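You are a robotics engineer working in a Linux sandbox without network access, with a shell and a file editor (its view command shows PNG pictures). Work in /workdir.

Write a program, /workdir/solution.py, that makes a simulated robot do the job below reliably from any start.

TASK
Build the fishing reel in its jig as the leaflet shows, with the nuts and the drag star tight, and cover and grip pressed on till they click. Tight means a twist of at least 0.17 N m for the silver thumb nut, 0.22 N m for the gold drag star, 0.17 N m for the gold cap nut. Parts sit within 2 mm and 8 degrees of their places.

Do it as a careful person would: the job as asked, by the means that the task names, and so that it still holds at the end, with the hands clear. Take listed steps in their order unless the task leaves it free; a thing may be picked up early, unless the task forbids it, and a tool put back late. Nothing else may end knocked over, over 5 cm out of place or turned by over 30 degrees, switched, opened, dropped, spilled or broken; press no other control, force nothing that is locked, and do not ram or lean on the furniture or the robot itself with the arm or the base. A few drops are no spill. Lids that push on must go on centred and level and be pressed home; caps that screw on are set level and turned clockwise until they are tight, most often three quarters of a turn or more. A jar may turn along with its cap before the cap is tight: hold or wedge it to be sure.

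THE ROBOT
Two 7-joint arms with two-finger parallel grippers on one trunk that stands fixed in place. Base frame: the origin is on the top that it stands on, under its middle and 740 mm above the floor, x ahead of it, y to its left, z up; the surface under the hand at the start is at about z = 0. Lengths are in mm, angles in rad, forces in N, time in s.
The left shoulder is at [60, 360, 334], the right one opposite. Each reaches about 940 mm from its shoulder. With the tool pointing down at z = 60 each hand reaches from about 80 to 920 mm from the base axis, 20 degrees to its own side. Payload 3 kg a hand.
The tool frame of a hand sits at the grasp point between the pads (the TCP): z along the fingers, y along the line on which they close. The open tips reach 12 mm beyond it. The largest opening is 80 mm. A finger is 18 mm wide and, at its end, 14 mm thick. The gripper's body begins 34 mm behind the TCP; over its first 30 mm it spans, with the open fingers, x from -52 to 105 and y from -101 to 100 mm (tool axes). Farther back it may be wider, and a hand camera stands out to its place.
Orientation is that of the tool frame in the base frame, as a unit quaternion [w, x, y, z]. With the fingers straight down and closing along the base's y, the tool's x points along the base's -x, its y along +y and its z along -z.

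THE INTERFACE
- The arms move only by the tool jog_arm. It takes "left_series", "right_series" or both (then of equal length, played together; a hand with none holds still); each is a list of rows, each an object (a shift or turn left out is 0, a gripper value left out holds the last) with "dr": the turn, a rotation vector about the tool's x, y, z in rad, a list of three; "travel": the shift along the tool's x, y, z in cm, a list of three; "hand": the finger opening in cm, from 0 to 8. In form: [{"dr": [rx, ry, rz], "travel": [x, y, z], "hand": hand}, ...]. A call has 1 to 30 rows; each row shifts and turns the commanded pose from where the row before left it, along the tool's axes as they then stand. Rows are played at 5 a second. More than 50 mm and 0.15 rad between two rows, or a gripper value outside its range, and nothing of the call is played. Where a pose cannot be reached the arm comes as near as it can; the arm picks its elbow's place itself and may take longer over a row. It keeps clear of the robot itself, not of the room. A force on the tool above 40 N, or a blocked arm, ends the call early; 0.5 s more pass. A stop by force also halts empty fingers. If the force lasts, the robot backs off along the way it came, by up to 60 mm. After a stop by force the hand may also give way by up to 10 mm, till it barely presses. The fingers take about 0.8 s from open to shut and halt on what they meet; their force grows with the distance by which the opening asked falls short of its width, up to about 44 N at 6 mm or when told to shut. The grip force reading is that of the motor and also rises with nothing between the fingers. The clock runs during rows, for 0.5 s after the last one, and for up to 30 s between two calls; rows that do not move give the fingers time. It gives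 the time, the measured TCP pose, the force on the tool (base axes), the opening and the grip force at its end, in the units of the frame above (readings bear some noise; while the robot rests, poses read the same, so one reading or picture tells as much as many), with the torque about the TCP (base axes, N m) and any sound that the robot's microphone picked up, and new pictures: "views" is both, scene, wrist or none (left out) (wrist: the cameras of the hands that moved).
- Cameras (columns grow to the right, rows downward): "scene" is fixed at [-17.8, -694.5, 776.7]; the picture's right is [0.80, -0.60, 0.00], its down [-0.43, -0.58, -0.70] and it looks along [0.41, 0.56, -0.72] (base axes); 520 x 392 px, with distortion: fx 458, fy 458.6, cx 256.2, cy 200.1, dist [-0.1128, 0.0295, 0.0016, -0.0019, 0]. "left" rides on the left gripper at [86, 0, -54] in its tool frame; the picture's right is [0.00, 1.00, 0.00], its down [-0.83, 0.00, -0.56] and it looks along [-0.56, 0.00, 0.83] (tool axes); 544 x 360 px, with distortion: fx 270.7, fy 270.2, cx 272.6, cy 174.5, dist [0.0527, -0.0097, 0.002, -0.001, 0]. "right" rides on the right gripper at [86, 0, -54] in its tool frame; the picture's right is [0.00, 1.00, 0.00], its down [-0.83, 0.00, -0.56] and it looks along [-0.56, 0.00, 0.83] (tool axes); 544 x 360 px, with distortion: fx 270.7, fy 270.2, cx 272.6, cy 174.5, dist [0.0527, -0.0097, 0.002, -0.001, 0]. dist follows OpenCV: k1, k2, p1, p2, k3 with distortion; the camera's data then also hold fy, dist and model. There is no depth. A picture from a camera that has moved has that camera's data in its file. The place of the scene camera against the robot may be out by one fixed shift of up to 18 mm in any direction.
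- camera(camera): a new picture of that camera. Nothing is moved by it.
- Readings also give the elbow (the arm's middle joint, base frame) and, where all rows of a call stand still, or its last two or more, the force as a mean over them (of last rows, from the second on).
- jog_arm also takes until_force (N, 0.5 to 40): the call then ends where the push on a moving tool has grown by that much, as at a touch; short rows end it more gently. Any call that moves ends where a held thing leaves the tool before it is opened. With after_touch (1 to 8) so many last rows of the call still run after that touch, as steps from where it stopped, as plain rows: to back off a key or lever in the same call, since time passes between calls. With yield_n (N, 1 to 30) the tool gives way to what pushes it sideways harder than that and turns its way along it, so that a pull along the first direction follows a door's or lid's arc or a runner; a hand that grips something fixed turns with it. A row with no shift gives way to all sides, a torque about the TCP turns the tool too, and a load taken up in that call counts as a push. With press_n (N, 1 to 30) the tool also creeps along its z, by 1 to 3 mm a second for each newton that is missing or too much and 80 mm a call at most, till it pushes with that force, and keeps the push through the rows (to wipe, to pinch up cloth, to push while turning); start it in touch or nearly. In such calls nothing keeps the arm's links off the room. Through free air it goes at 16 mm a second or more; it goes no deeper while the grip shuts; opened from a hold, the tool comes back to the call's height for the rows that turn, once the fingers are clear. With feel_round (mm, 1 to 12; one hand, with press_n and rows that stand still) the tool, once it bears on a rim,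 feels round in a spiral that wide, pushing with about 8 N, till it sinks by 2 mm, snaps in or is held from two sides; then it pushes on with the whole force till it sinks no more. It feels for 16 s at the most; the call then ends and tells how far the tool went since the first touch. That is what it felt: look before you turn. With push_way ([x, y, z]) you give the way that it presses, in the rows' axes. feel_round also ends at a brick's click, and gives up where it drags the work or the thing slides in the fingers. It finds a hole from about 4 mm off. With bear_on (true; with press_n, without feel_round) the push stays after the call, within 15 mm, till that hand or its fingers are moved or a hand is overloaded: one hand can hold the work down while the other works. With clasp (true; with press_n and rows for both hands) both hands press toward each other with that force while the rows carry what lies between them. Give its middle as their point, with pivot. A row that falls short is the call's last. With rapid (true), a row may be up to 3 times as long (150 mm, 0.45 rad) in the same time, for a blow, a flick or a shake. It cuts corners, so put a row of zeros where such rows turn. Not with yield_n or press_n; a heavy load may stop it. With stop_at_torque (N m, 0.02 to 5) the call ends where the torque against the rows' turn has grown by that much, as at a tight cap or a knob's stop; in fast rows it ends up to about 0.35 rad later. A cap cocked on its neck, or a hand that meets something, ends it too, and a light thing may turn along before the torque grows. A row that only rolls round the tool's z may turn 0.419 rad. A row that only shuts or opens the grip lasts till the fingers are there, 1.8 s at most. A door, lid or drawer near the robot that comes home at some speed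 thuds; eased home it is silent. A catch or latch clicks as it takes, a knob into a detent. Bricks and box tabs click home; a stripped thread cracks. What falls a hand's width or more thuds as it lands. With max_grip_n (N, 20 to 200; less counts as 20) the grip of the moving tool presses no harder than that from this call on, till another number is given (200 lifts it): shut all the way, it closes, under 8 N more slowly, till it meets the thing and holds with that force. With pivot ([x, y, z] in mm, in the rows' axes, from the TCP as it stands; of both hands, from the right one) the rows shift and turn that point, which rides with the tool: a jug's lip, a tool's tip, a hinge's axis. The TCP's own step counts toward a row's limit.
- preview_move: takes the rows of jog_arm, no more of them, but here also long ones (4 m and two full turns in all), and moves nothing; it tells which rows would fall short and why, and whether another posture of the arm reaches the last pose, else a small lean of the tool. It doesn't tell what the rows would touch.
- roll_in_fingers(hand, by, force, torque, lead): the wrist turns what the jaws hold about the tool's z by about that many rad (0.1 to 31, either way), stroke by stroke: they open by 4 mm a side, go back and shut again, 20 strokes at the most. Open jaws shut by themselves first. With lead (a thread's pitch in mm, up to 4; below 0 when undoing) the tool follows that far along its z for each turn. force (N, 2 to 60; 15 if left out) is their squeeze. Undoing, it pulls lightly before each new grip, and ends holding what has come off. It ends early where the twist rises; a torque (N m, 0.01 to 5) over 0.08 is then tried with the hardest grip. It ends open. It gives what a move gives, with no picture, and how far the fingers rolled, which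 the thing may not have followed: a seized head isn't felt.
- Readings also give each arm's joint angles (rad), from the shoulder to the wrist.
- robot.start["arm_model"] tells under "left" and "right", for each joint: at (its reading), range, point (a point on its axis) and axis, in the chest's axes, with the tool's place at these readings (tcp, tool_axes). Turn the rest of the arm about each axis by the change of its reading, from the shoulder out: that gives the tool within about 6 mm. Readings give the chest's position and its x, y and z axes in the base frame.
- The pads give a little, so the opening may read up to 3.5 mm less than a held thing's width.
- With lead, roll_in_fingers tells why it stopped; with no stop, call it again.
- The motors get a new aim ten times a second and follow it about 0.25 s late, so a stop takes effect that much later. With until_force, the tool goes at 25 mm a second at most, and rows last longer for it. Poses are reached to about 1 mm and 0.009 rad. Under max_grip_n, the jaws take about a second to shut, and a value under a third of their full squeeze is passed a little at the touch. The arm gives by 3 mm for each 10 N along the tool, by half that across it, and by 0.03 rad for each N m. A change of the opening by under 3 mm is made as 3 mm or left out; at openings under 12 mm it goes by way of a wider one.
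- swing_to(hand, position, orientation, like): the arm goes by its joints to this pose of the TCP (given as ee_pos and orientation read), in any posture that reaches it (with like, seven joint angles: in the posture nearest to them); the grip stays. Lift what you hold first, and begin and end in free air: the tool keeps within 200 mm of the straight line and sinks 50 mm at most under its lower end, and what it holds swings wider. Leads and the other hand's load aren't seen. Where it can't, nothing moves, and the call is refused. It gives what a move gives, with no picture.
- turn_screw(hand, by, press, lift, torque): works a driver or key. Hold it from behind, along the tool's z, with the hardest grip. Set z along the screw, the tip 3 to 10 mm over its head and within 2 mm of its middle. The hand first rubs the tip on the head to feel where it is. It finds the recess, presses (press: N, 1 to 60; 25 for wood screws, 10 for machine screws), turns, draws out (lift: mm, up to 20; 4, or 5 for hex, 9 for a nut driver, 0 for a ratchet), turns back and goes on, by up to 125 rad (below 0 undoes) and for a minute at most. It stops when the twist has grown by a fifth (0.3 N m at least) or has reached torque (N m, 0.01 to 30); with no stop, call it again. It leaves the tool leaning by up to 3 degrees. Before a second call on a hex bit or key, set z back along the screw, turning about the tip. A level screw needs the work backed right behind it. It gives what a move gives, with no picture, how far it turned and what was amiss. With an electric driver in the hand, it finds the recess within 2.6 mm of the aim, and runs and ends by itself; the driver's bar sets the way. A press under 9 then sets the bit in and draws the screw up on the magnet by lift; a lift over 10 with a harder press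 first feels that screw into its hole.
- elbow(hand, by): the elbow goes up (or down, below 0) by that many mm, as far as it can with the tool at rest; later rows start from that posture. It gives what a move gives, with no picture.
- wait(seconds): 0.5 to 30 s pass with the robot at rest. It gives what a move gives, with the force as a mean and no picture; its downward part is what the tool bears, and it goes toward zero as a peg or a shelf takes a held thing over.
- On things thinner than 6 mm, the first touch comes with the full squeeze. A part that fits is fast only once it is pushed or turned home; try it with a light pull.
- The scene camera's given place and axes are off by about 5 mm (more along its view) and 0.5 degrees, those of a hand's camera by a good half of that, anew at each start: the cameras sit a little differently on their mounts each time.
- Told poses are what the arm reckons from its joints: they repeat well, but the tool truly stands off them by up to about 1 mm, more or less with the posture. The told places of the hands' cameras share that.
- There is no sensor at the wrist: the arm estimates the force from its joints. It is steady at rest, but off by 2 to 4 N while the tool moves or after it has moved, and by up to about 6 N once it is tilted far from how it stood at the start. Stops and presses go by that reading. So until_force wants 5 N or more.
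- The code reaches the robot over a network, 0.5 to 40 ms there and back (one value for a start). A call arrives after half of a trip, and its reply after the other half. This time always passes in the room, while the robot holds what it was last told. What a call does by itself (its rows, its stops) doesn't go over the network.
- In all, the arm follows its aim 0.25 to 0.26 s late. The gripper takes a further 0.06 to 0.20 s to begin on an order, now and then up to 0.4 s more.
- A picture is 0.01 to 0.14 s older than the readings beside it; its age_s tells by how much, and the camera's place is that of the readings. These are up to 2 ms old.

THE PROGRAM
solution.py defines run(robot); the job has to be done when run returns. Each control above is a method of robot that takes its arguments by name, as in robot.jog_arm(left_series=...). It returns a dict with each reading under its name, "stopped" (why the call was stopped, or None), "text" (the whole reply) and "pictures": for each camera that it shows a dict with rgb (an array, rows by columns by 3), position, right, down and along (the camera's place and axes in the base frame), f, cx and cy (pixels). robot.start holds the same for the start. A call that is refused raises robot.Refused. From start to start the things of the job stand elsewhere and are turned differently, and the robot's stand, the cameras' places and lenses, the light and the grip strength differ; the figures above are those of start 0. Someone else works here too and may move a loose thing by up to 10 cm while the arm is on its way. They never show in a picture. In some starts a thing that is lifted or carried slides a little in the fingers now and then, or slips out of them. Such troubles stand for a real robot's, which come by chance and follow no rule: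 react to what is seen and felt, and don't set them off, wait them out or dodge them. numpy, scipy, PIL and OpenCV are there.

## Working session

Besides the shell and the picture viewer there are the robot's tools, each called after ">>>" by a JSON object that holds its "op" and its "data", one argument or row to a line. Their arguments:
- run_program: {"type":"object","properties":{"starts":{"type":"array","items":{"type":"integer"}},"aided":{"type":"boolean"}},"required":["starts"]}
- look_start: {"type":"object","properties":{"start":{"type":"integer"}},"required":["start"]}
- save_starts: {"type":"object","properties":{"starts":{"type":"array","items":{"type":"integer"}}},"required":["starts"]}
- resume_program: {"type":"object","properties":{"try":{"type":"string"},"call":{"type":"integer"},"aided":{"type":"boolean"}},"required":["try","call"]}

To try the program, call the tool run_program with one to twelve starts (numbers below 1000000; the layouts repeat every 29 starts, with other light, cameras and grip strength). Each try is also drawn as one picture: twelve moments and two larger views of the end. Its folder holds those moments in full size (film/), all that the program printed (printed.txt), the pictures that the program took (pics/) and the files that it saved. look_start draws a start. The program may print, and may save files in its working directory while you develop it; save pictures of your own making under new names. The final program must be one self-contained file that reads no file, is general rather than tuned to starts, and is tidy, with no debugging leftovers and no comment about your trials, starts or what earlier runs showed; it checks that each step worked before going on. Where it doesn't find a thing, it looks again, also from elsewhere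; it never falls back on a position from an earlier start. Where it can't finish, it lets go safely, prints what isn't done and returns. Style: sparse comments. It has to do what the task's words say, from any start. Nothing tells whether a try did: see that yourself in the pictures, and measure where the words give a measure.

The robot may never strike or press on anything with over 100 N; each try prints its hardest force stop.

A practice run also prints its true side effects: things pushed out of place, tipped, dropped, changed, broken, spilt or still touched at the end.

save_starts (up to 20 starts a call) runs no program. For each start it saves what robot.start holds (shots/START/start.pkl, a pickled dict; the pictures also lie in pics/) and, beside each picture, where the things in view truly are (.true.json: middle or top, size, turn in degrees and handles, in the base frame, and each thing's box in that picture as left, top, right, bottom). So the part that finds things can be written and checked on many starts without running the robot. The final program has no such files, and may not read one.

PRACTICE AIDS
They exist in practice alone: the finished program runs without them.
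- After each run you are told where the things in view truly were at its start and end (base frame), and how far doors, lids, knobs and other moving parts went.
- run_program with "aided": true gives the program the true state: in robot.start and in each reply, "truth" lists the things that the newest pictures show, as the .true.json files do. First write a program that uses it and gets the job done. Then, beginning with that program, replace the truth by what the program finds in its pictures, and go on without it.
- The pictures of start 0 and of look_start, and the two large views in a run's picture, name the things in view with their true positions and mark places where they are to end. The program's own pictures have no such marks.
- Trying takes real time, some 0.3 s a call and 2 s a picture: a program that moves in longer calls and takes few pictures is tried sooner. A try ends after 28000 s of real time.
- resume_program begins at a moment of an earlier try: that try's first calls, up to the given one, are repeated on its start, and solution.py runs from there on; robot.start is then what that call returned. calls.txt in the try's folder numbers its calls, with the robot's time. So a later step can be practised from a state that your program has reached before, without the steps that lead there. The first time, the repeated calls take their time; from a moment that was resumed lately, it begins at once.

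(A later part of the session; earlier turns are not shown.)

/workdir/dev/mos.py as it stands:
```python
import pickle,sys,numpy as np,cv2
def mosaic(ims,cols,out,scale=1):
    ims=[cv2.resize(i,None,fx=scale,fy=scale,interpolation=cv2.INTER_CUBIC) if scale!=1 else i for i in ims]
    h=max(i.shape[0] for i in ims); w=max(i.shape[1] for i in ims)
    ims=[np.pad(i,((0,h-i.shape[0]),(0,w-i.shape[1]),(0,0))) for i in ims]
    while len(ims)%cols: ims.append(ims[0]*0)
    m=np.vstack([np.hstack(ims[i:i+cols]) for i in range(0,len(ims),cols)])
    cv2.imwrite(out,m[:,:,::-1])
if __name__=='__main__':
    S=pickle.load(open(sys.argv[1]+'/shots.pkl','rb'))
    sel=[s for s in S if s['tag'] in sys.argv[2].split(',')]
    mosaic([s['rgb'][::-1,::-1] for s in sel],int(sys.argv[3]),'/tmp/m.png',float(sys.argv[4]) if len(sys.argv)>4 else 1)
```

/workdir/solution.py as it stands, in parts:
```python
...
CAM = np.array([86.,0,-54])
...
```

View /tmp/a.png

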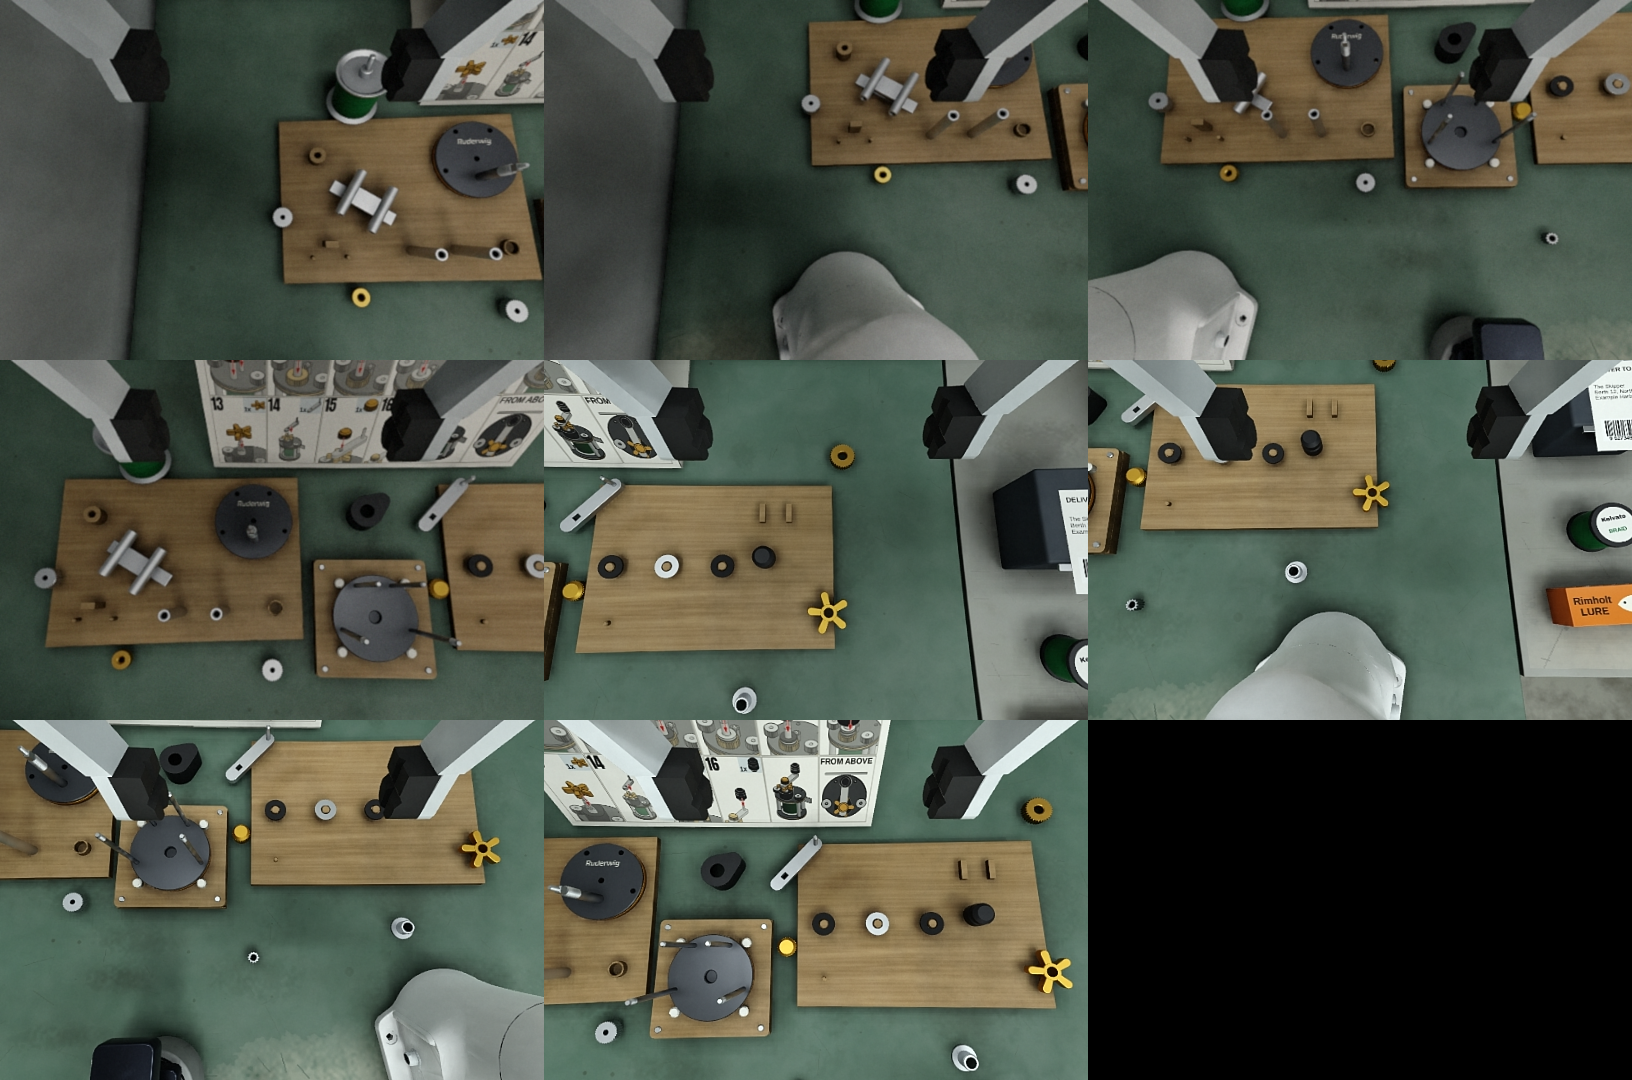

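View /tmp/b.png

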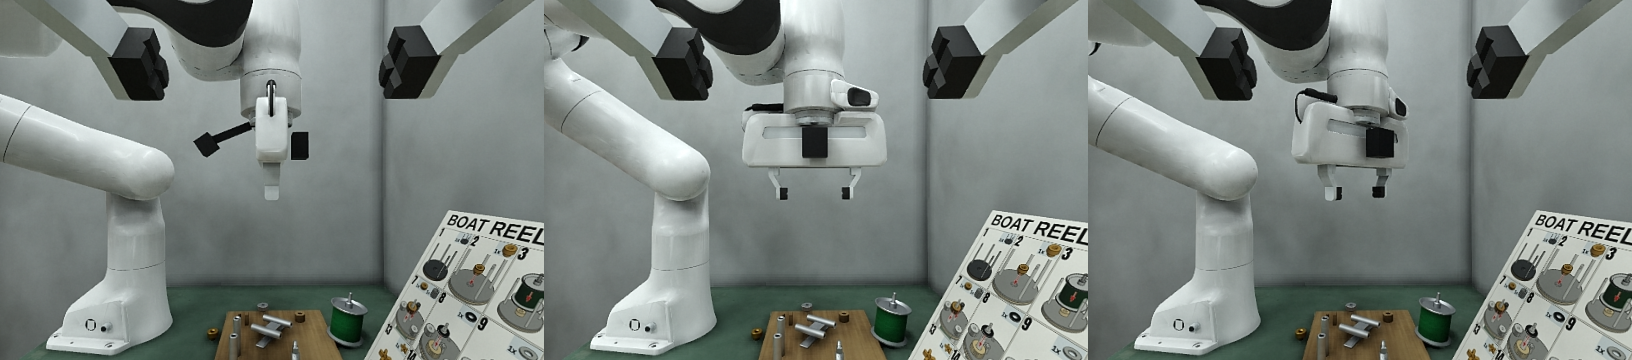

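View /tmp/c.png

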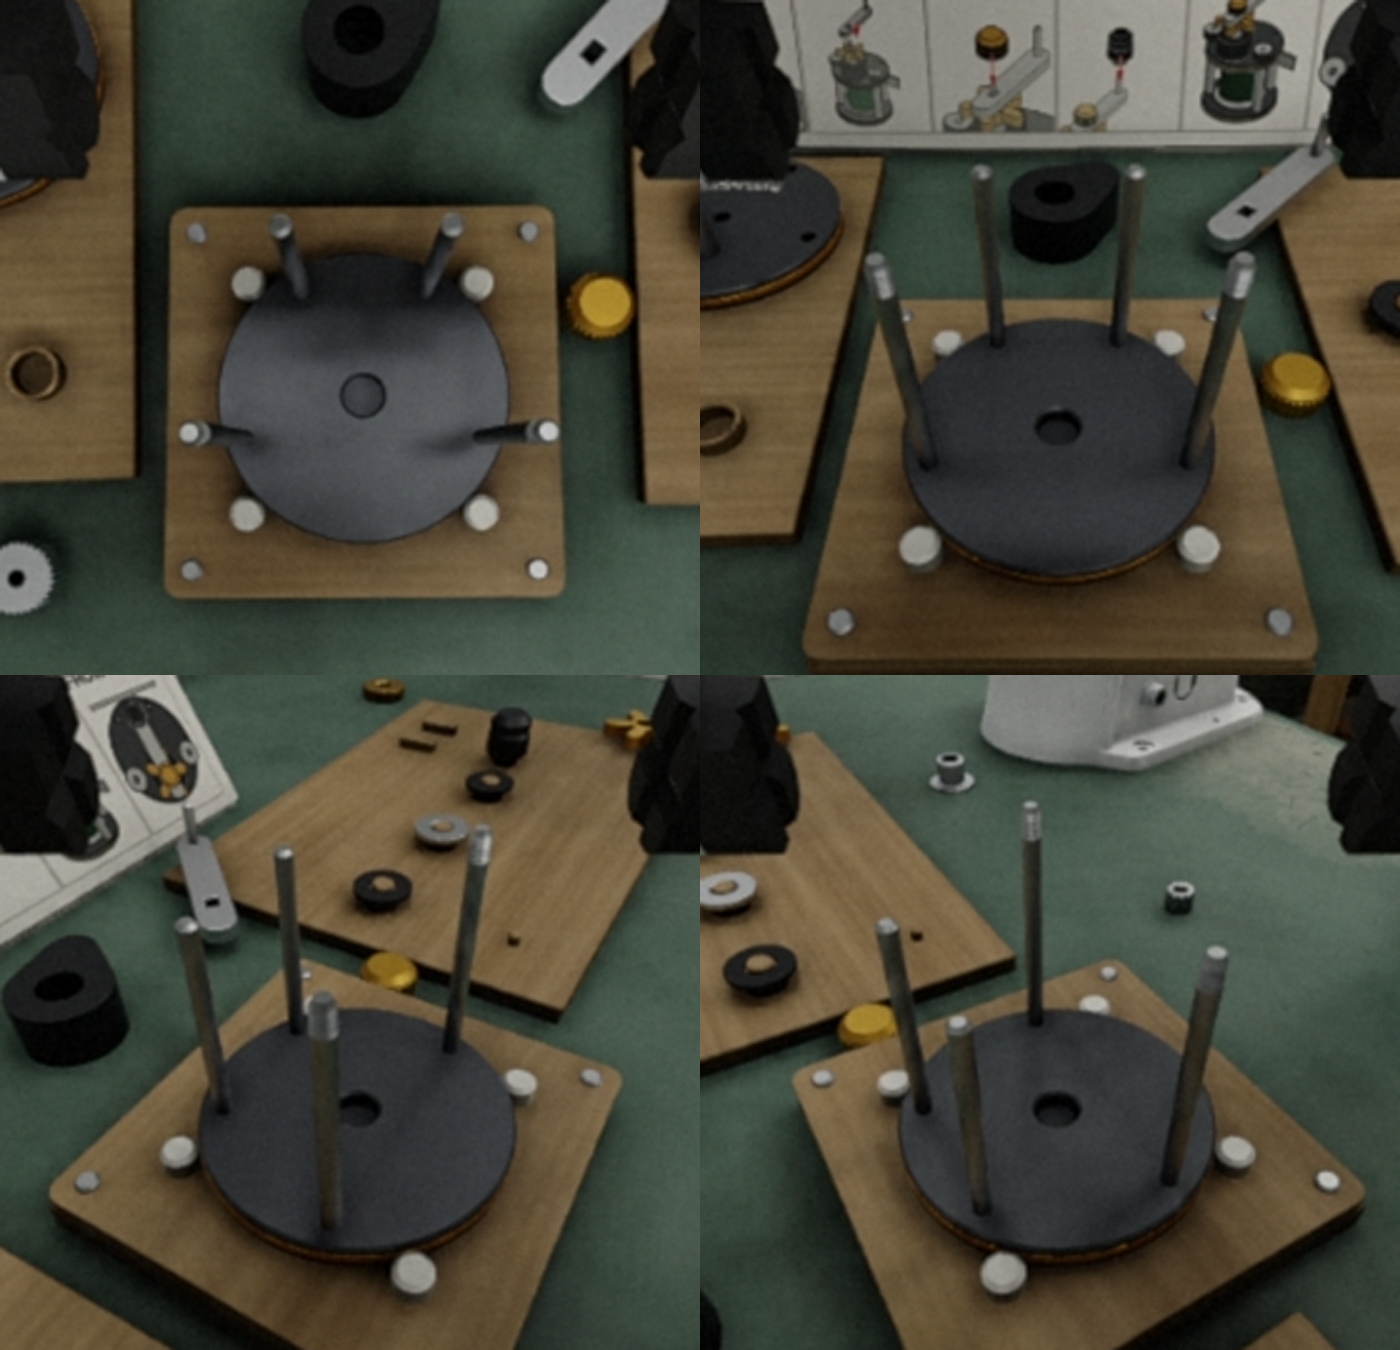

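```bash
cd /workdir; python3 - <<'E'
import sys; sys.path.insert(0,'dev')
from mos import *
S=pickle.load(open('runs/004_start2/shots.pkl','rb'))
mosaic([s['rgb'][::-1,::-1][85:285,160:380] for s in S if s['tag'] in('foot','head','spool','pillar')],3,'/tmp/c.png',2.4)
E
```

```text
(no output)
```

View /tmp/c.png

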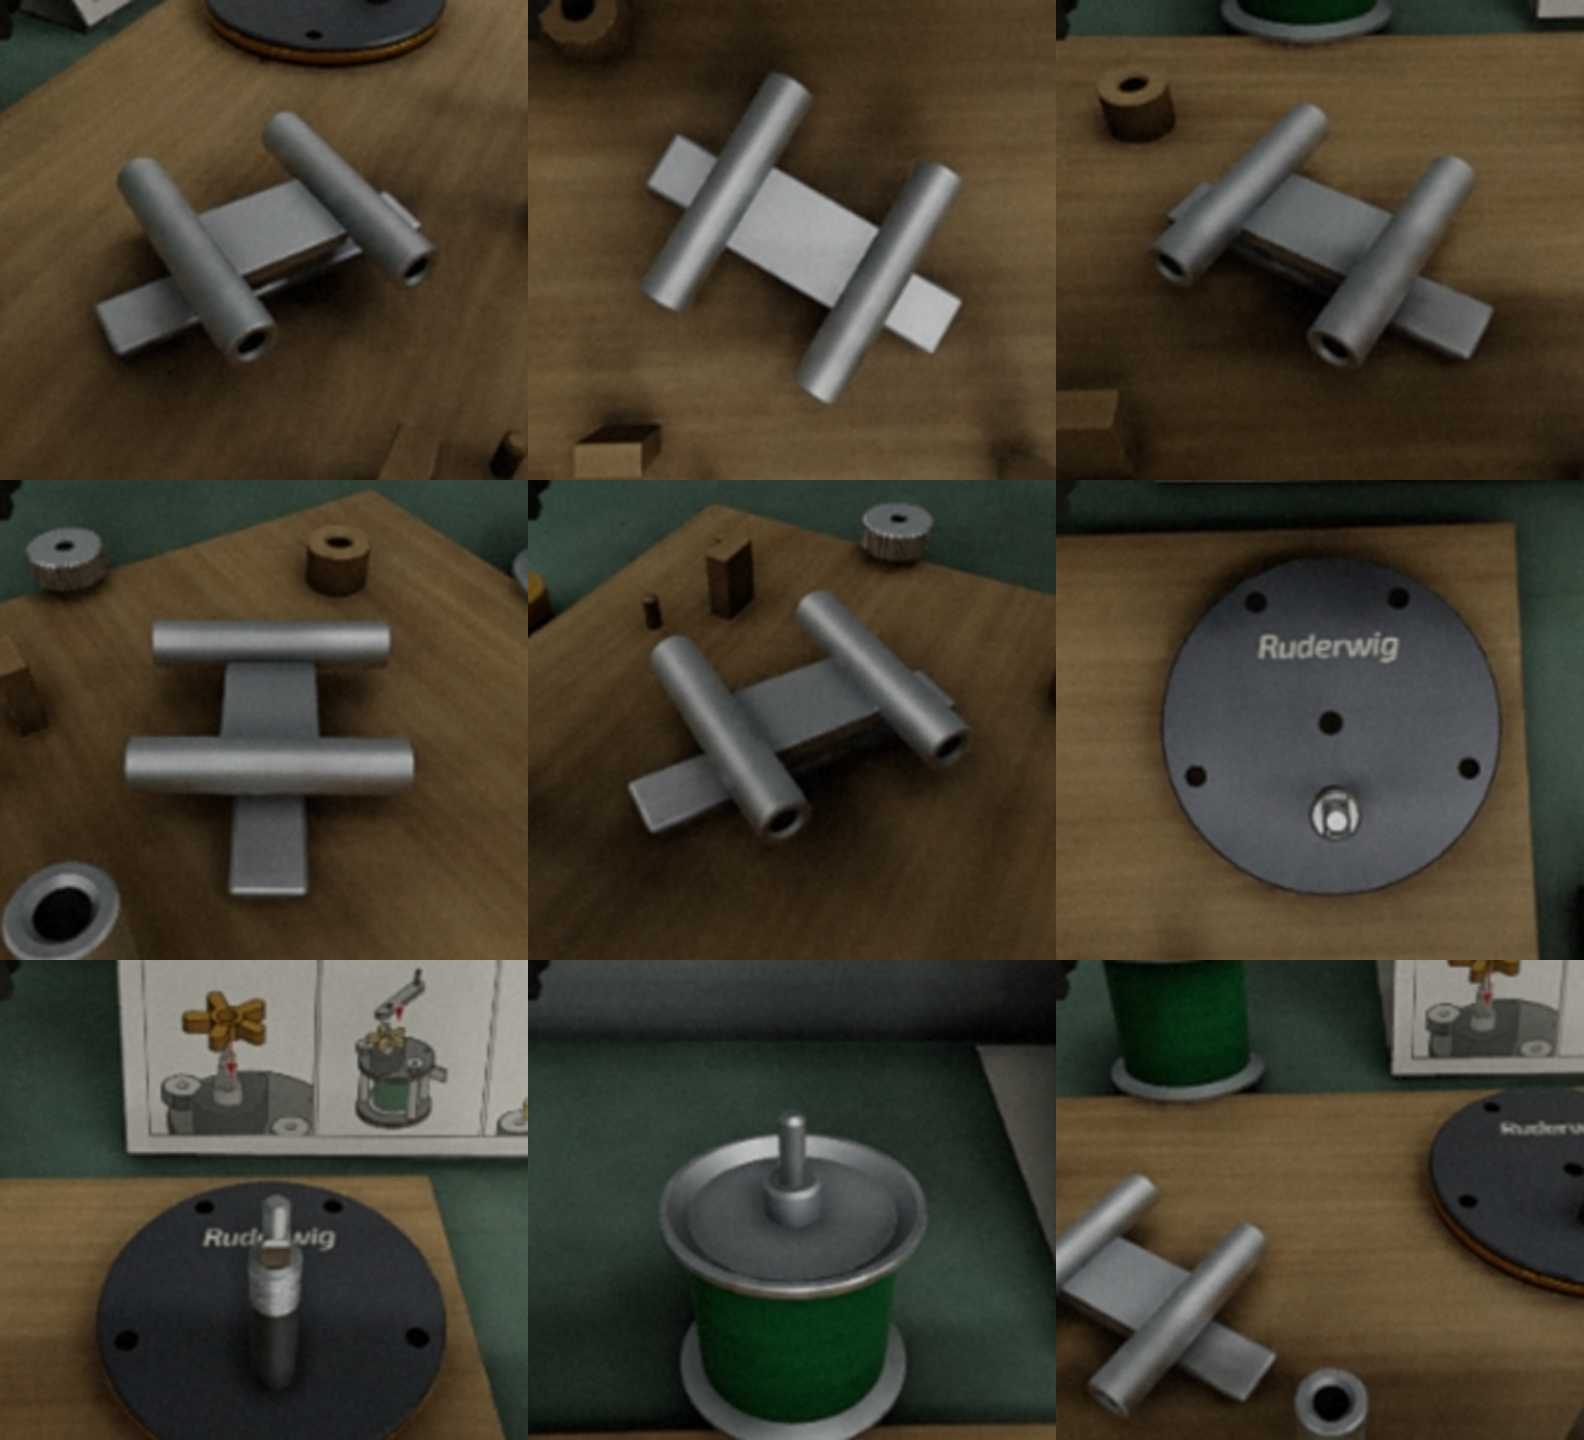

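>>> {"op": "save_starts", "data": {
  "starts": [8,9,10,11,12,13,14,15,16,17,18]
}}

```text
shots/8: start.pkl, pics/000_scene.true.json, pics/000_right.true.json, pics/000_left.true.json
shots/9: start.pkl, pics/000_scene.true.json, pics/000_right.true.json, pics/000_left.true.json
shots/10: start.pkl, pics/000_scene.true.json, pics/000_right.true.json, pics/000_left.true.json
shots/11: start.pkl, pics/000_scene.true.json, pics/000_right.true.json, pics/000_left.true.json
shots/12: start.pkl, pics/000_scene.true.json, pics/000_right.true.json, pics/000_left.true.json
shots/13: start.pkl, pics/000_scene.true.json, pics/000_right.true.json, pics/000_left.true.json
shots/14: start.pkl, pics/000_scene.true.json, pics/000_right.true.json, pics/000_left.true.json
shots/15: start.pkl, pics/000_scene.true.json, pics/000_right.true.json, pics/000_left.true.json
shots/16: start.pkl, pics/000_scene.true.json, pics/000_right.true.json, pics/000_left.true.json
shots/17: start.pkl, pics/000_scene.true.json, pics/000_right.true.json, pics/000_left.true.json
shots/18: start.pkl, pics/000_scene.true.json, pics/000_right.true.json, pics/000_left.true.json
```

```bash
cd /workdir; python3 - <<'E'
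import json,glob,collections,pickle,sys
sys.path.insert(0,'dev')
from mos import *
D=collections.defaultdict(list)
for i in range(19):
    seen={}
    for f in sorted(glob.glob(f'shots/{i}/pics/*.true.json')):
        for t in json.load(open(f))['things']: seen[(t['name'],tuple(t['centre']))]=t
    for k,t in seen.items(): D[k[0]].append((i,t))
for n,L in D.items():
    c=np.array([t['centre'] for i,t in L])
    print(n,L[0][1]['size'],len(L),'min',c.min(0),'max',c.max(0),'tilted:',[(i,t['tilt'],int(t['centre'][2])) for i,t in L if t['tilt'] not in (0,) and not (n=='reel foot' and t['tilt']==90)])
print([(i,t['centre'],t['yaw']) for i,t in D['steel drag washer']])
print([(i,t['centre'],t['yaw']) for i,t in D['reel tail plate']+D['leaflet']])
print([(i,t['centre'][2]) for i,t in D['reel foot']])
mosaic([pickle.load(open(f'shots/{i}/start.pkl','rb'))['pictures']['scene']['rgb'] for i in range(8,19)],4,'/tmp/m.png')
E
```

```text
green braid spool [71.0, 71.0, 92.0] 18 min [184. 227.  46.] max [513. 555.  56.] tilted: [(2, 9, 46), (3, 10, 47), (4, 10, 47), (8, 11, 47), (12, 10, 47), (15, 10, 47), (16, 18, 54), (17, 10, 47)]
reel foot [92.0, 26.0, 64.0] 15 min [53. 90. 13.] max [542. 541.  23.] tilted: []
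frame pillar [13.0, 13.0, 64.0] 36 min [224. 187.  42.] max [291. 364.  42.] tilted: []
reel head plate [104.0, 104.0, 75.0] 19 min [155.  77.  38.] max [586. 493.  48.] tilted: [(11, 7, 43), (18, 9, 45)]
steel pinion [14.0, 14.0, 12.0] 16 min [ 142. -390.    6.] max [464. 182.  16.] tilted: []
black drag washer [30.0, 30.0, 3.0] 36 min [ 286. -294.   19.] max [361. -40.  19.] tilted: []
steel drag washer [30.0, 30.0, 3.0] 18 min [ 294. -224.   20.] max [ 359. -110.   20.] tilted: []
flanged drag sleeve [30.0, 30.0, 17.0] 19 min [ 182. -451.    9.] max [516. -48.  19.] tilted: [(5, 32, 15), (15, 34, 15)]
crank arm [18.0, 95.0, 30.0] 19 min [ 220. -413.    9.] max [503.  31.  31.] tilted: [(0, 12, 31), (1, 28, 27), (6, 11, 23), (7, 14, 27), (9, 90, 9), (18, 14, 23)]
silver thumb nut [25.0, 25.0, 14.0] 34 min [181. -20.   7.] max [495. 567.  17.] tilted: [(0, 22, 9), (5, 55, 11), (14, 22, 9)]
black gear cover [43.0, 58.0, 25.0] 19 min [ 131. -367.   13.] max [479. 135.  23.] tilted: [(6, 15, 19), (10, 17, 18), (16, 21, 21)]
gold drag star [50.0, 52.0, 12.0] 11 min [ 110. -422.    6.] max [544.  12.  16.] tilted: [(18, 13, 9)]
gold cap nut [25.0, 25.0, 14.0] 4 min [ 155. -363.    7.] max [ 504. -151.   17.] tilted: [(0, 26, 12)]
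brass main gear [34.0, 34.0, 10.0] 17 min [  54. -476.    5.] max [552.  78.  15.] tilted: []
parts board [320.0, 220.0, 22.0] 1 min [ 355. -265.   11.] max [ 355. -265.   11.] tilted: []
leaflet [420.0, 193.0, 265.0] 1 min [589.   0. 133.] max [589.   0. 133.] tilted: []
brass spool bush [22.0, 22.0, 16.0] 15 min [190. -55.   8.] max [450. 559.  18.] tilted: [(4, 12, 9), (8, 90, 11)]
[(0, [350.0, -210.0, 20.0], -90.0), (2, [350.0, -210.0, 20.0], -90.0), (3, [354.0, -224.0, 20.0], -90.0), (4, [350.0, -211.0, 20.0], -90.0), (5, [350.0, -210.0, 20.0], -90.0), (6, [350.0, -110.0, 20.0], -90.0), (7, [350.0, -210.0, 20.0], -90.0), (8, [359.0, -168.0, 20.0], -89.0), (9, [347.0, -152.0, 20.0], -88.0), (10, [350.0, -110.0, 20.0], -90.0), (11, [350.0, -110.0, 20.0], -90.0), (12, [359.0, -143.0, 20.0], -91.0), (13, [300.0, -110.0, 20.0], -90.0), (14, [355.0, -126.0, 20.0], -90.0), (15, [350.0, -210.0, 20.0], -90.0), (16, [350.0, -110.0, 20.0], -90.0), (17, [294.0, -220.0, 20.0], -84.0), (18, [350.0, -160.0, 20.0], -90.0)]
[(1, [589.0, 0.0, 133.0], -90.0)]
[(0, 13.0), (2, 23.0), (3, 13.0), (4, 13.0), (6, 13.0), (7, 13.0), (8, 23.0), (10, 23.0), (11, 13.0), (12, 13.0), (13, 13.0), (14, 13.0), (15, 13.0), (17, 23.0), (18, 13.0)]
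```

View /tmp/m.png

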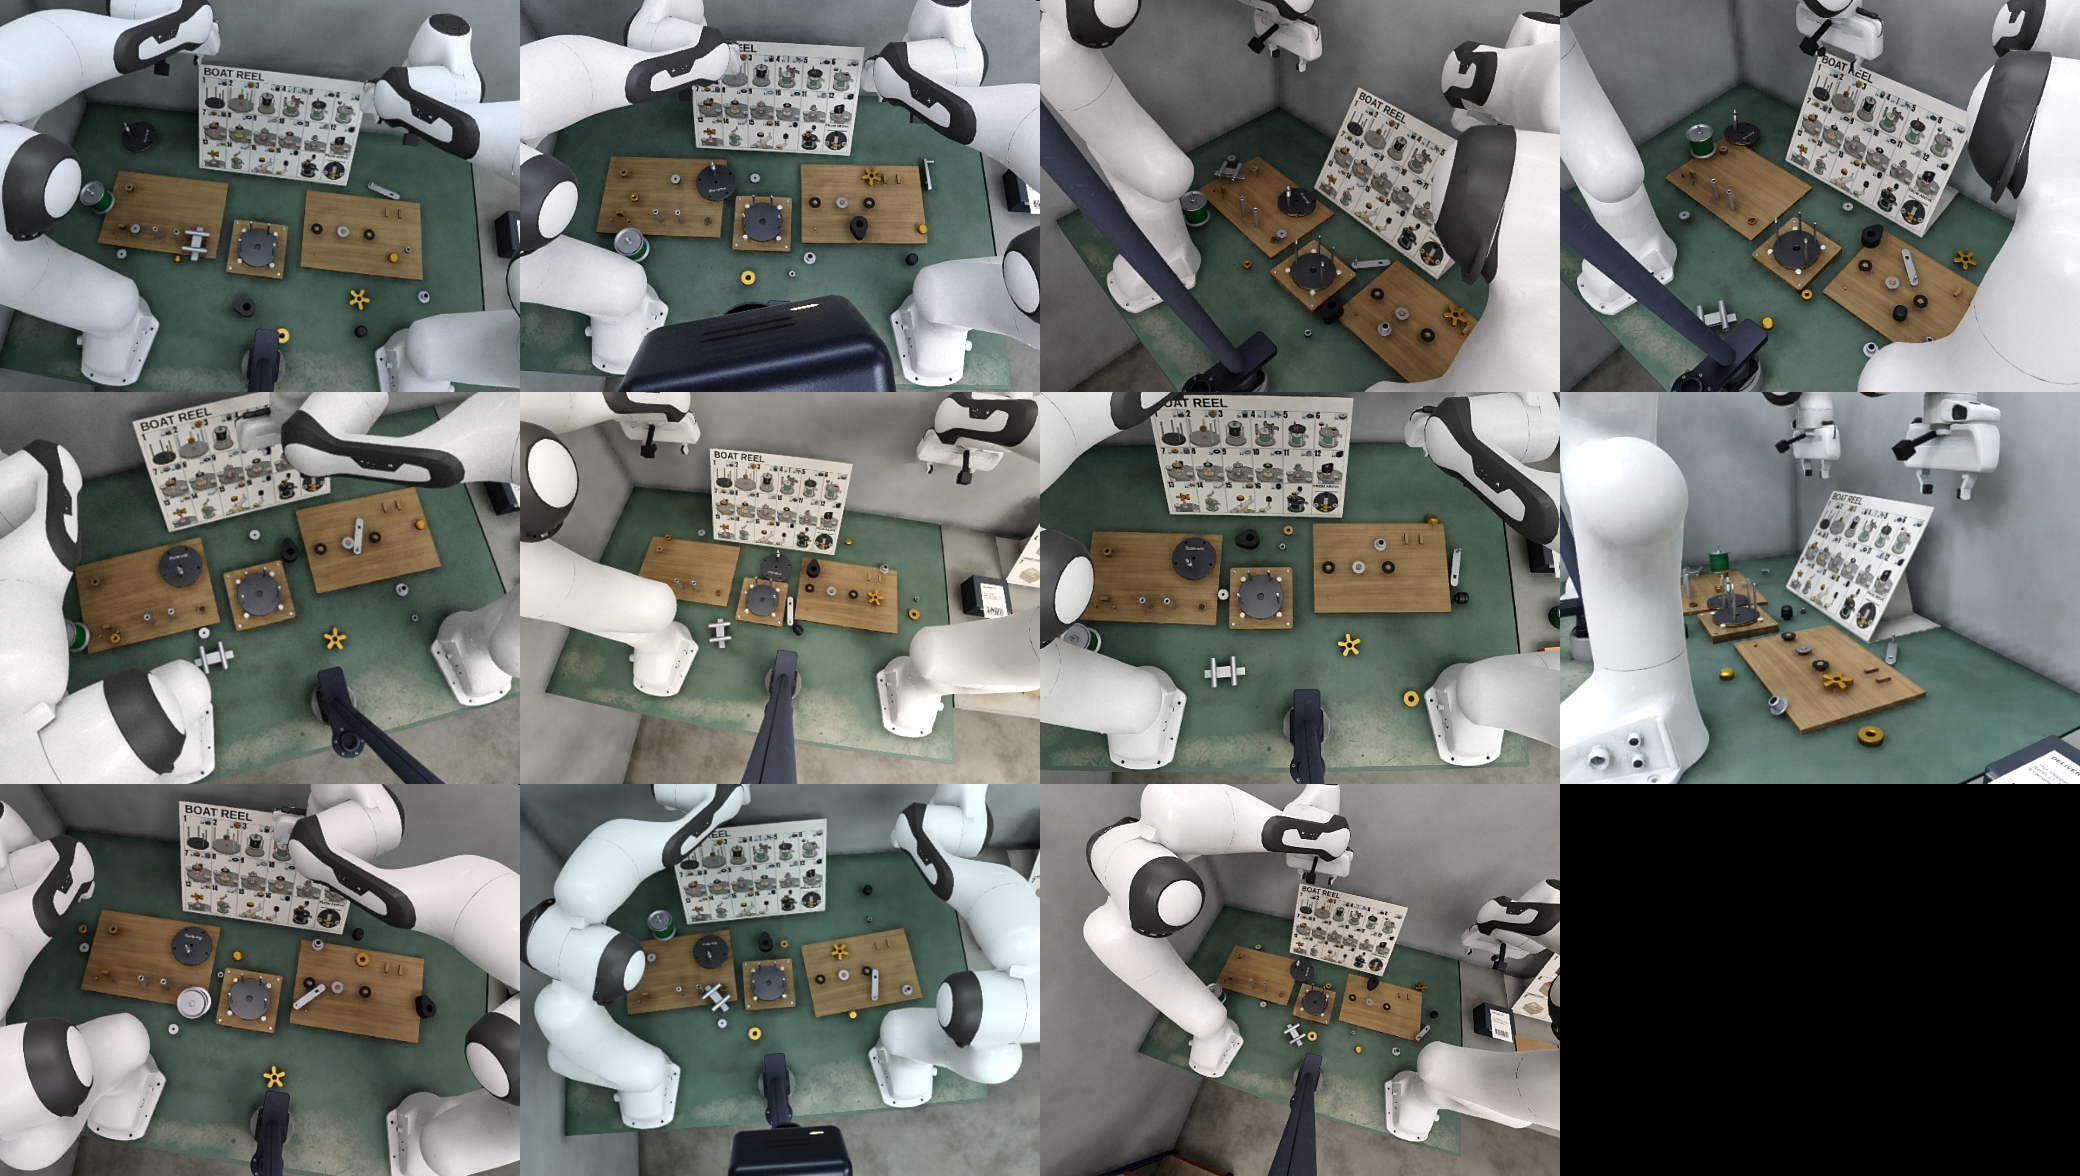

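```bash
cd /workdir
cat > dev/kin.py <<'E'
class Chain:
    """Kinematics of one arm, for batches of postures."""

    def __init__(self, model, chest_pos, chest_axes):
        axes = np.array(chest_axes, float)
        self.at = np.array(model["at"])
        self.low, self.high = np.array(model["range"]).T
        self.point = np.array(model["point"]) @ axes + chest_pos
        self.axis = unit(np.array(model["axis"]) @ axes)
        self.tool = pose(np.array(model["tcp"]) @ axes + chest_pos, (np.array(model["tool_axes"]) @ axes).T)

    def forward(self, q):
        """Tool poses, and the place and axis of each joint."""
        q = np.atleast_2d(q)
        rot, shift = np.tile(np.eye(3), (len(q), 1, 1)), np.zeros((len(q), 3))
        points, axes = [], []
        for j in range(7):
            points.append(rot @ self.point[j] + shift)
            axes.append(rot @ self.axis[j])
            k, a = skew(self.axis[j]), (q[:, j] - self.at[j])[:, None, None]
            rot = rot @ (np.eye(3) + np.sin(a) * k + (1 - np.cos(a)) * (k @ k))
            shift = points[-1] - rot @ self.point[j]
        tool = np.tile(np.eye(4), (len(q), 1, 1))
        tool[:, :3, :3] = rot @ self.tool[:3, :3]
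        tool[:, :3, 3] = rot @ self.tool[:3, 3] + shift
        return tool, np.stack(points, 1), np.stack(axes, 1)

    def slack(self, q):
        return np.minimum(q - self.low, self.high - q)

    def solve(self, goals, seed=None, relax=True, rounds=45):
        """Postures for tool poses and their distance from the joint stops (below 0: out of reach)."""
        goals = np.reshape(goals, (-1, 4, 4))
        q = self.guess(goals) if seed is None else np.array(np.broadcast_to(seed, (len(goals), 7)))
        for i in range(rounds):
            tool, points, axes = self.forward(q)
            miss = np.hstack([(goals[:, :3, 3] - tool[:, :3, 3]) / 300, rotvec(goals[:, :3, :3] @ tool[:, :3, :3].mT)])
            jac = np.concatenate([np.cross(axes, tool[:, None, :3, 3] - points) / 300, axes], 2).mT
            ease = np.clip(self.slack(q) / 0.25, 0.02, 1)[:, :, None]
            inverse = ease * jac.mT @ np.linalg.inv(jac @ (ease * jac.mT) + 1e-4 * np.eye(6))
            wish = np.zeros_like(q)
            if i < rounds - 6:
                wish = 0.5 * (np.exp((self.low - q) / 0.2) - np.exp((q - self.high) / 0.2))
                wish -= relax * q * [0.05, 0, 0.15, 0, 0.08, 0, 0]
            step = wish + (inverse @ (miss - (jac @ wish[..., None])[..., 0])[..., None])[..., 0]
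            step /= np.maximum(1, np.abs(step).max(1, keepdims=True) / 0.35)
            q = np.clip(q + step, self.low, self.high)
        return q, np.where(np.linalg.norm(miss, axis=1) < 0.002, self.slack(q).min(1), -1)

    def guess(self, goals):
        reach = goals[:, :3, 3] - 200 * goals[:, :3, 2] - self.point[0]
        q = np.tile([0, -0.2, 0, 2.3, 0, 1.1, 0.0], (len(goals), 1))
        q[:, 0] = np.arctan2(reach[:, 1], np.maximum(reach[:, 0], 30)) * self.axis[0, 2]
        tool, _, axes = self.forward(q)
        x, want = tool[:, :3, 0], goals[:, :3, 0]
        roll = np.arctan2((np.cross(x, want) * axes[:, 6]).sum(1), (x * want).sum(1))
        middle = (self.low[6] + self.high[6]) / 2
        q[:, 6] = np.clip(middle + wrap(roll - middle), self.low[6] + 0.1, self.high[6] - 0.1)
        return q
E
cat > dev/geo.py <<'E'
import cv2
import numpy as np
from scipy import ndimage
from scipy.spatial.transform import Rotation

X, Y, Z = np.eye(3)
DOWN = np.diag([-1.0, 1.0, -1.0])
deg = np.radians


def unit(v):
    return v / np.maximum(np.linalg.norm(v, axis=-1, keepdims=True), 1e-9)


def wrap(a, period=2 * np.pi):
    return (a + period / 2) % period - period / 2


def skew(v):
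    return np.array([[0, -v[2], v[1]], [v[2], 0, -v[0]], [-v[1], v[0], 0]])


def turn(v):
    return Rotation.from_rotvec(np.array(v, float)).as_matrix()


def rotvec(rot):
    return Rotation.from_matrix(rot).as_rotvec()


def align(a, b):
    """The smallest turn that takes the direction a to b."""
    axis = np.cross(a, b)
    angle = np.arctan2(np.linalg.norm(axis), np.dot(a, b))
    return turn(unit(axis if axis.any() else np.cross(a, [0.6, 0.8, 0.1])) * angle)


def pose(place=(0, 0, 0), rot=np.eye(3)):
    t = np.eye(4)
    t[:3, :3], t[:3, 3] = rot, place
    return t


def spin(angle):
    return pose(rot=turn(Z * angle))


def inv(t):
    return np.linalg.inv(t)


def apply(t, points):
    return points @ t[:3, :3].T + t[:3, 3]


def shifted(t, by):
    return pose(t[:3, 3] + by, t[:3, :3])


def tilt_of(t):
    return np.arccos(np.clip(t[2, 2], -1, 1))


def yaw_of(t):
    return np.arctan2(t[1, 0] - t[0, 1], t[0, 0] + t[1, 1])
E
cat > dev/e3.py <<'E'
import pickle,time
def quat(R):
    q=Rotation.from_matrix(R).as_quat(); return [float(q[3]),*map(float,q[:3])]
AL=np.array([-0.563,0,0.826]); CAM=np.array([86.,0,-54])
class B:
    def __init__(s,robot):
        s.r=robot; s.last=dict(robot.start); s.shots=[]
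        s.ch={h:Chain(robot.start['arm_model'][h],np.array(robot.start['chest position']),robot.start['chest axes']) for h in('left','right')}
    def T(s,h):
        q=s.last[h+'_orientation']; return pose(s.last[h+'_ee_pos'],Rotation.from_quat([*q[1:],q[0]]).as_matrix())
    def q(s,h): return np.array(s.last[h+'_joint angles'])
    def call(s,n,**k):
        o=getattr(s.r,n)(**k); s.last.update(o); return o
    def swing(s,h,T,quiet=False):
        q,m=s.ch[h].solve(T)
        if m[0]<0.03: print('no ik',np.round(T[:3,3]),m,np.round(q,2)); return False
        try: o=s.call('swing_to',hand=h,position=list(map(float,T[:3,3])),orientation=quat(T[:3,:3]),like=list(map(float,q[0])))
        except s.r.Refused as e: print('refused',e); return False
        E=s.T(h)
        if not quiet or o['stopped']: print(h,'swing',np.round(T[:3,3]),'err',np.round(E[:3,3]-T[:3,3],1),np.round(rotvec(E[:3,:3]@T[:3,:3].T),3),'dq',np.round(s.q(h)-q[0],2),'t',o['time_s'],o['stopped'])
        return True
    def jog(s,h,T,step=40,hand=None,still=0,**k):
        T0=s.T(h); rv=rotvec(T0[:3,:3].T@T[:3,:3]); d=T[:3,3]-T0[:3,3]
        n=int(max(1,np.ceil(np.linalg.norm(d)/step),np.ceil(np.linalg.norm(rv)/.14)))
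        rows=[{'dr':list(rv/n),'travel':list((T0[:3,:3]@turn(rv*i/n)).T@d/n/10)} for i in range(n)]+[{} for _ in range(still)]
        if hand is not None: rows[0]['hand']=hand/10
        while rows:
            o=s.call('jog_arm',**{h+'_series':rows[:30]},**k); rows=rows[30:]
            if o['stopped']: print('stopped',o['stopped']); break
        return o
    def snap(s,cam,tag='',**kw):
        o=s.call('camera',camera=cam)
        p=dict(o['pictures'][cam]); p.update(tag=tag,cam=cam,truth=o.get('truth'),**kw)
        p['tools']={h:s.T(h) for h in s.ch}; p['gaps']={h:s.last[h+'_finger_gap'] for h in s.ch}; p['q']={h:s.q(h) for h in s.ch}
        s.shots.append(p); return p
    def save(s): pickle.dump(s.shots,open('shots.pkl','wb'))
def viewpose(target,dist,off,yaw):
    R=turn(Z*deg(yaw))@turn(Y*deg(34.3-off))@DOWN
    return pose(np.array(target,float)-R@AL*dist-R@CAM,R)
E
cat > dev/e3r.py <<'E'
def run(robot):
    b=B(robot); h='left'
    t0=time.time()
    b.swing('right',pose([350,-420,350],DOWN))
    b.swing(h,pose([330,200,300],DOWN))
    T=pose([285,0,170],DOWN)
    b.swing(h,T)
    def rep(s,o=None): print(s,b.last[h+'_ee_pos'],b.last[h+'_orientation'],b.last[h+'_contact_force'],b.last[h+'_torque'],b.last[h+'_finger_gap'],b.last[h+'_finger_force'],b.last['time_s'])
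    rep('swing')
    b.call('wait',seconds=1); rep('wait')
    for i in range(3): b.call('jog_arm',left_series=[{}]); rep('zero')
    for i in range(6): b.call('jog_arm',left_series=[{'travel':[0.03,0,0]}]); rep('x.3')
    for i in range(4): b.call('jog_arm',left_series=[{'travel':[-0.03,0,0]}]); rep('x-.3')
    for i in range(3): b.call('jog_arm',left_series=[{'travel':[0,0,1]}]); rep('z10')
    for i in range(3): b.jog(h,T); rep('back')
    print('real',time.time()-t0); t0=time.time()
    for g in (80,50,25,10,0):
        b.call('jog_arm',left_series=[{'hand':g/10}]); rep('grip'); b.snap(h,'fing')
    b.call('jog_arm',left_series=[{'hand':8}])
    print('real',time.time()-t0); t0=time.time()
    for hh,yaws in (('left',(0,-45,-90,-135,-180,45,90)),('right',(0,45,90,135,180,-45,-90))):
        for yaw in yaws:
            for off,d in ((34.3,190),(10,210)):
                if b.swing(hh,viewpose([285,0,60],d,off,yaw)): b.snap(hh,'jig')
        b.jog(hh,shifted(b.T(hh),Z*80))
        b.swing(hh,pose([350,420 if hh=='left' else -420,350],DOWN))
    print('real',time.time()-t0)
    b.save()
E
cat dev/geo.py dev/kin.py dev/e3.py dev/e3r.py > solution.py; python3 - <<'E'
exec(open('/workdir/solution.py').read())
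s=pickle.load(open('/workdir/shots/2/start.pkl','rb'))
c=Chain(s['arm_model']['left'],np.array(s['chest position']),s['chest axes'])
print(c.forward([0.456, -0.131, 0.353, 2.297, 0.051, 0.967, 0.778])[0].round(3))
G=[viewpose([285,0,60],190,34.3,y) for y in range(-180,180,30)]
t=time.time(); q,m=c.solve(G); print(time.time()-t); print(np.c_[q,m].round(2))
E
```

```text
[[[-1.00000e+00 -1.00000e-03  3.00000e-03  3.98989e+02]
  [-1.00000e-03  1.00000e+00  1.00000e-03 -3.70000e-02]
  [-3.00000e-03  1.00000e-03 -1.00000e+00  3.00754e+02]
  [ 0.00000e+00  0.00000e+00  0.00000e+00  1.00000e+00]]]
0.017440319061279297
[[ 0.74 -0.03  0.24  2.61  0.01  0.56 -2.18  0.43]
 [ 0.73 -0.05  0.23  2.64  0.02  0.55 -1.67  0.4 ]
 [ 0.74 -0.08  0.23  2.68  0.04  0.55 -1.15  0.36]
 [ 0.76 -0.1   0.23  2.7   0.05  0.54 -0.62  0.34]
 [ 0.78 -0.11  0.24  2.71  0.05  0.54 -0.07  0.33]
 [ 0.8  -0.11  0.25  2.7   0.05  0.54  0.48  0.33]
 [ 0.81 -0.08  0.26  2.68  0.04  0.54  1.03  0.36]
 [ 0.79 -0.06  0.27  2.65  0.03  0.55  1.56  0.39]
 [-0.34 -0.17  1.43  2.6   0.3   0.58  1.88  0.19]
 [ 2.56 -0.24 -1.57  2.57 -0.43  0.61 -3.37  0.28]
 [ 0.77 -0.    0.25  2.58  0.    0.56 -3.18  0.46]
 [ 0.75 -0.01  0.24  2.59  0.    0.56 -2.68  0.45]]
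```

>>> {"op": "run_program", "data": {
  "starts": [2],
  "aided": true
}}

```text
start 2: the program ran to its end; ended at 64 s after 80 calls; force stops 0; side effects: none; picture: runs/006_start2/film.png
truly, at the start (base frame, mm): brass spool bush middle [233.0, 311.0, 8.0], turned -142.0 degrees; green braid spool middle [503.0, 306.0, 46.0], turned -27.0 degrees; reel foot middle [352.0, 301.0, 23.0], turned 59.0 degrees; frame pillar middle [290.0, 242.0, 42.0], turned -89.0 degrees; frame pillar middle [291.0, 187.0, 42.0], turned -89.0 degrees; reel head plate middle [409.0, 152.0, 48.0], turned -89.0 degrees; steel pinion middle [146.0, -110.0, 6.0], turned 53.0 degrees; brass main gear middle [510.0, -441.0, 5.0], turned 46.0 degrees; black drag washer middle [350.0, -140.0, 19.0], turned -90.0 degrees; steel drag washer middle [350.0, -210.0, 20.0], turned -90.0 degrees; black drag washer middle [350.0, -280.0, 19.0], turned -90.0 degrees; flanged drag sleeve middle [185.0, -312.0, 9.0], turned 101.0 degrees; crank arm middle [433.0, -104.0, 25.0], turned -133.0 degrees; silver thumb nut middle [220.0, 126.0, 7.0], turned -68.0 degrees; silver thumb nut middle [332.0, 407.0, 17.0], turned 109.0 degrees; black gear cover middle [426.0, -5.0, 13.0], turned -144.0 degrees
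truly, at the end (base frame, mm): brass spool bush middle [233.0, 311.0, 8.0], turned -142.0 degrees; frame pillar middle [291.0, 187.0, 42.0], turned -89.0 degrees; reel head plate middle [409.0, 152.0, 48.0], turned -89.0 degrees; steel pinion middle [146.0, -110.0, 6.0], turned 53.0 degrees; brass main gear middle [510.0, -441.0, 5.0], turned 46.0 degrees; black drag washer middle [350.0, -140.0, 19.0], turned -90.0 degrees; steel drag washer middle [350.0, -210.0, 20.0], turned -90.0 degrees; black drag washer middle [350.0, -280.0, 19.0], turned -90.0 degrees; flanged drag sleeve middle [185.0, -312.0, 9.0], turned 101.0 degrees; crank arm middle [433.0, -104.0, 25.0], turned -133.0 degrees; silver thumb nut middle [220.0, 126.0, 7.0], turned -68.0 degrees; black gear cover middle [426.0, -5.0, 13.0], turned -144.0 degrees; gold drag star middle [291.0, -419.0, 16.0], turned -59.0 degrees; gold cap nut middle [321.0, -91.0, 7.0], turned 37.0 degrees; black crank grip middle [360.0, -335.0, 26.0], turned -121.0 degrees; reel tail plate middle [285.0, 0.0, 62.0], turned -90.0 degrees
  -0.01  0.    0.  ] t 31.2 None
left swing [285.  21. 163.] err [ 0.1 -0.6  0.1] [ 0.001 -0.001 -0.003] dq [-0.06  0.    0.06 -0.    0.01  0.   -0.01] t 33.0 None
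left swing [285. -20. 182.] err [ 0.4  0.4 -0.4] [ 0.003  0.    -0.   ] dq [-0.01  0.    0.01 -0.   -0.    0.    0.  ] t 34.5 None
left swing [300.  15. 163.] err [-0.3  0.6 -0. ] [-0.005  0.002 -0.001] dq [ 0.   -0.   -0.    0.    0.01 -0.   -0.01] t 36.7 None
left swing [271. -14. 182.] err [-0.2 -0.3  0.5] [ 0.002 -0.003  0.002] dq [-0.08  0.    0.08 -0.   -0.    0.01  0.  ] t 38.3 None
left swing [306.   0. 163.] err [-0.1 -0.2 -0.2] [-0.006 -0.002 -0.002] dq [-0.02  0.    0.02  0.    0.   -0.01 -0.  ] t 40.9 None
left swing [265.  -0. 182.] err [ 0.4 -0.2  0.1] [0.004 0.001 0.001] dq [-0.02  0.    0.03 -0.    0.01  0.   -0.01] t 42.7 None
left swing [270. -15. 163.] err [-0.1 -0.1  0.3] [0.003 0.003 0.   ] dq [-0.13 -0.    0.13 -0.    0.01  0.   -0.01] t 47.7 None
left swing [299.  14. 182.] err [-0.1 -0.2  0.2] [ 0.004 -0.002 -0.003] dq [-0.08 -0.    0.08 -0.    0.    0.01 -0.  ] t 49.5 None
left swing [285. -21. 163.] err [-0.1 -0.4  0.3] [0.    0.003 0.001] dq [ 0.   -0.03 -0.01 -0.01 -0.04  0.01  0.03] t 56.1 None
left swing [285.  20. 182.] err [ 0.1  0.  -0. ] [-0.002 -0.005 -0.002] dq [ 0.   -0.   -0.01 -0.   -0.02 -0.    0.01] t 57.8 None
stopped stopped in row 3 (left hand): the arm was blocked (forearm on something outside); the commanded pose is now the measured one
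left swing [350. 420. 350.] err [ -47. -385.  -87.] [-0.317  0.34   1.744] dq [ 1.79  0.2  -0.85  0.08 -0.47 -0.76 -3.14] t 62.1 stopped (left hand): the arm was blocked (forearm on something outside); the commanded pose is now the measured one
refused it found no way there; nothing moved
refused it found no way there; nothing moved
refused it found no way there; nothing moved
refused it found no way there; nothing moved
refused it found no way there; nothing moved
refused it found no way there; nothing moved
refused it found no way there; nothing moved
refused it found no way there; nothing moved
refused it found no way there; nothing moved
refused it found no way there; nothing moved
refused it found no way there; nothing moved
refused it found no way there; nothing moved
refused it found no way there; nothing moved
refused it found no way there; nothing moved
right swing [ 350. -420.  350.] err [ 0.2 -0.2  0.3] [ 0.     0.    -0.002] dq [ 0.01  0.   -0.01 -0.   -0.01 -0.    0.01] t 64.5 None
real 49.66285943984985
```

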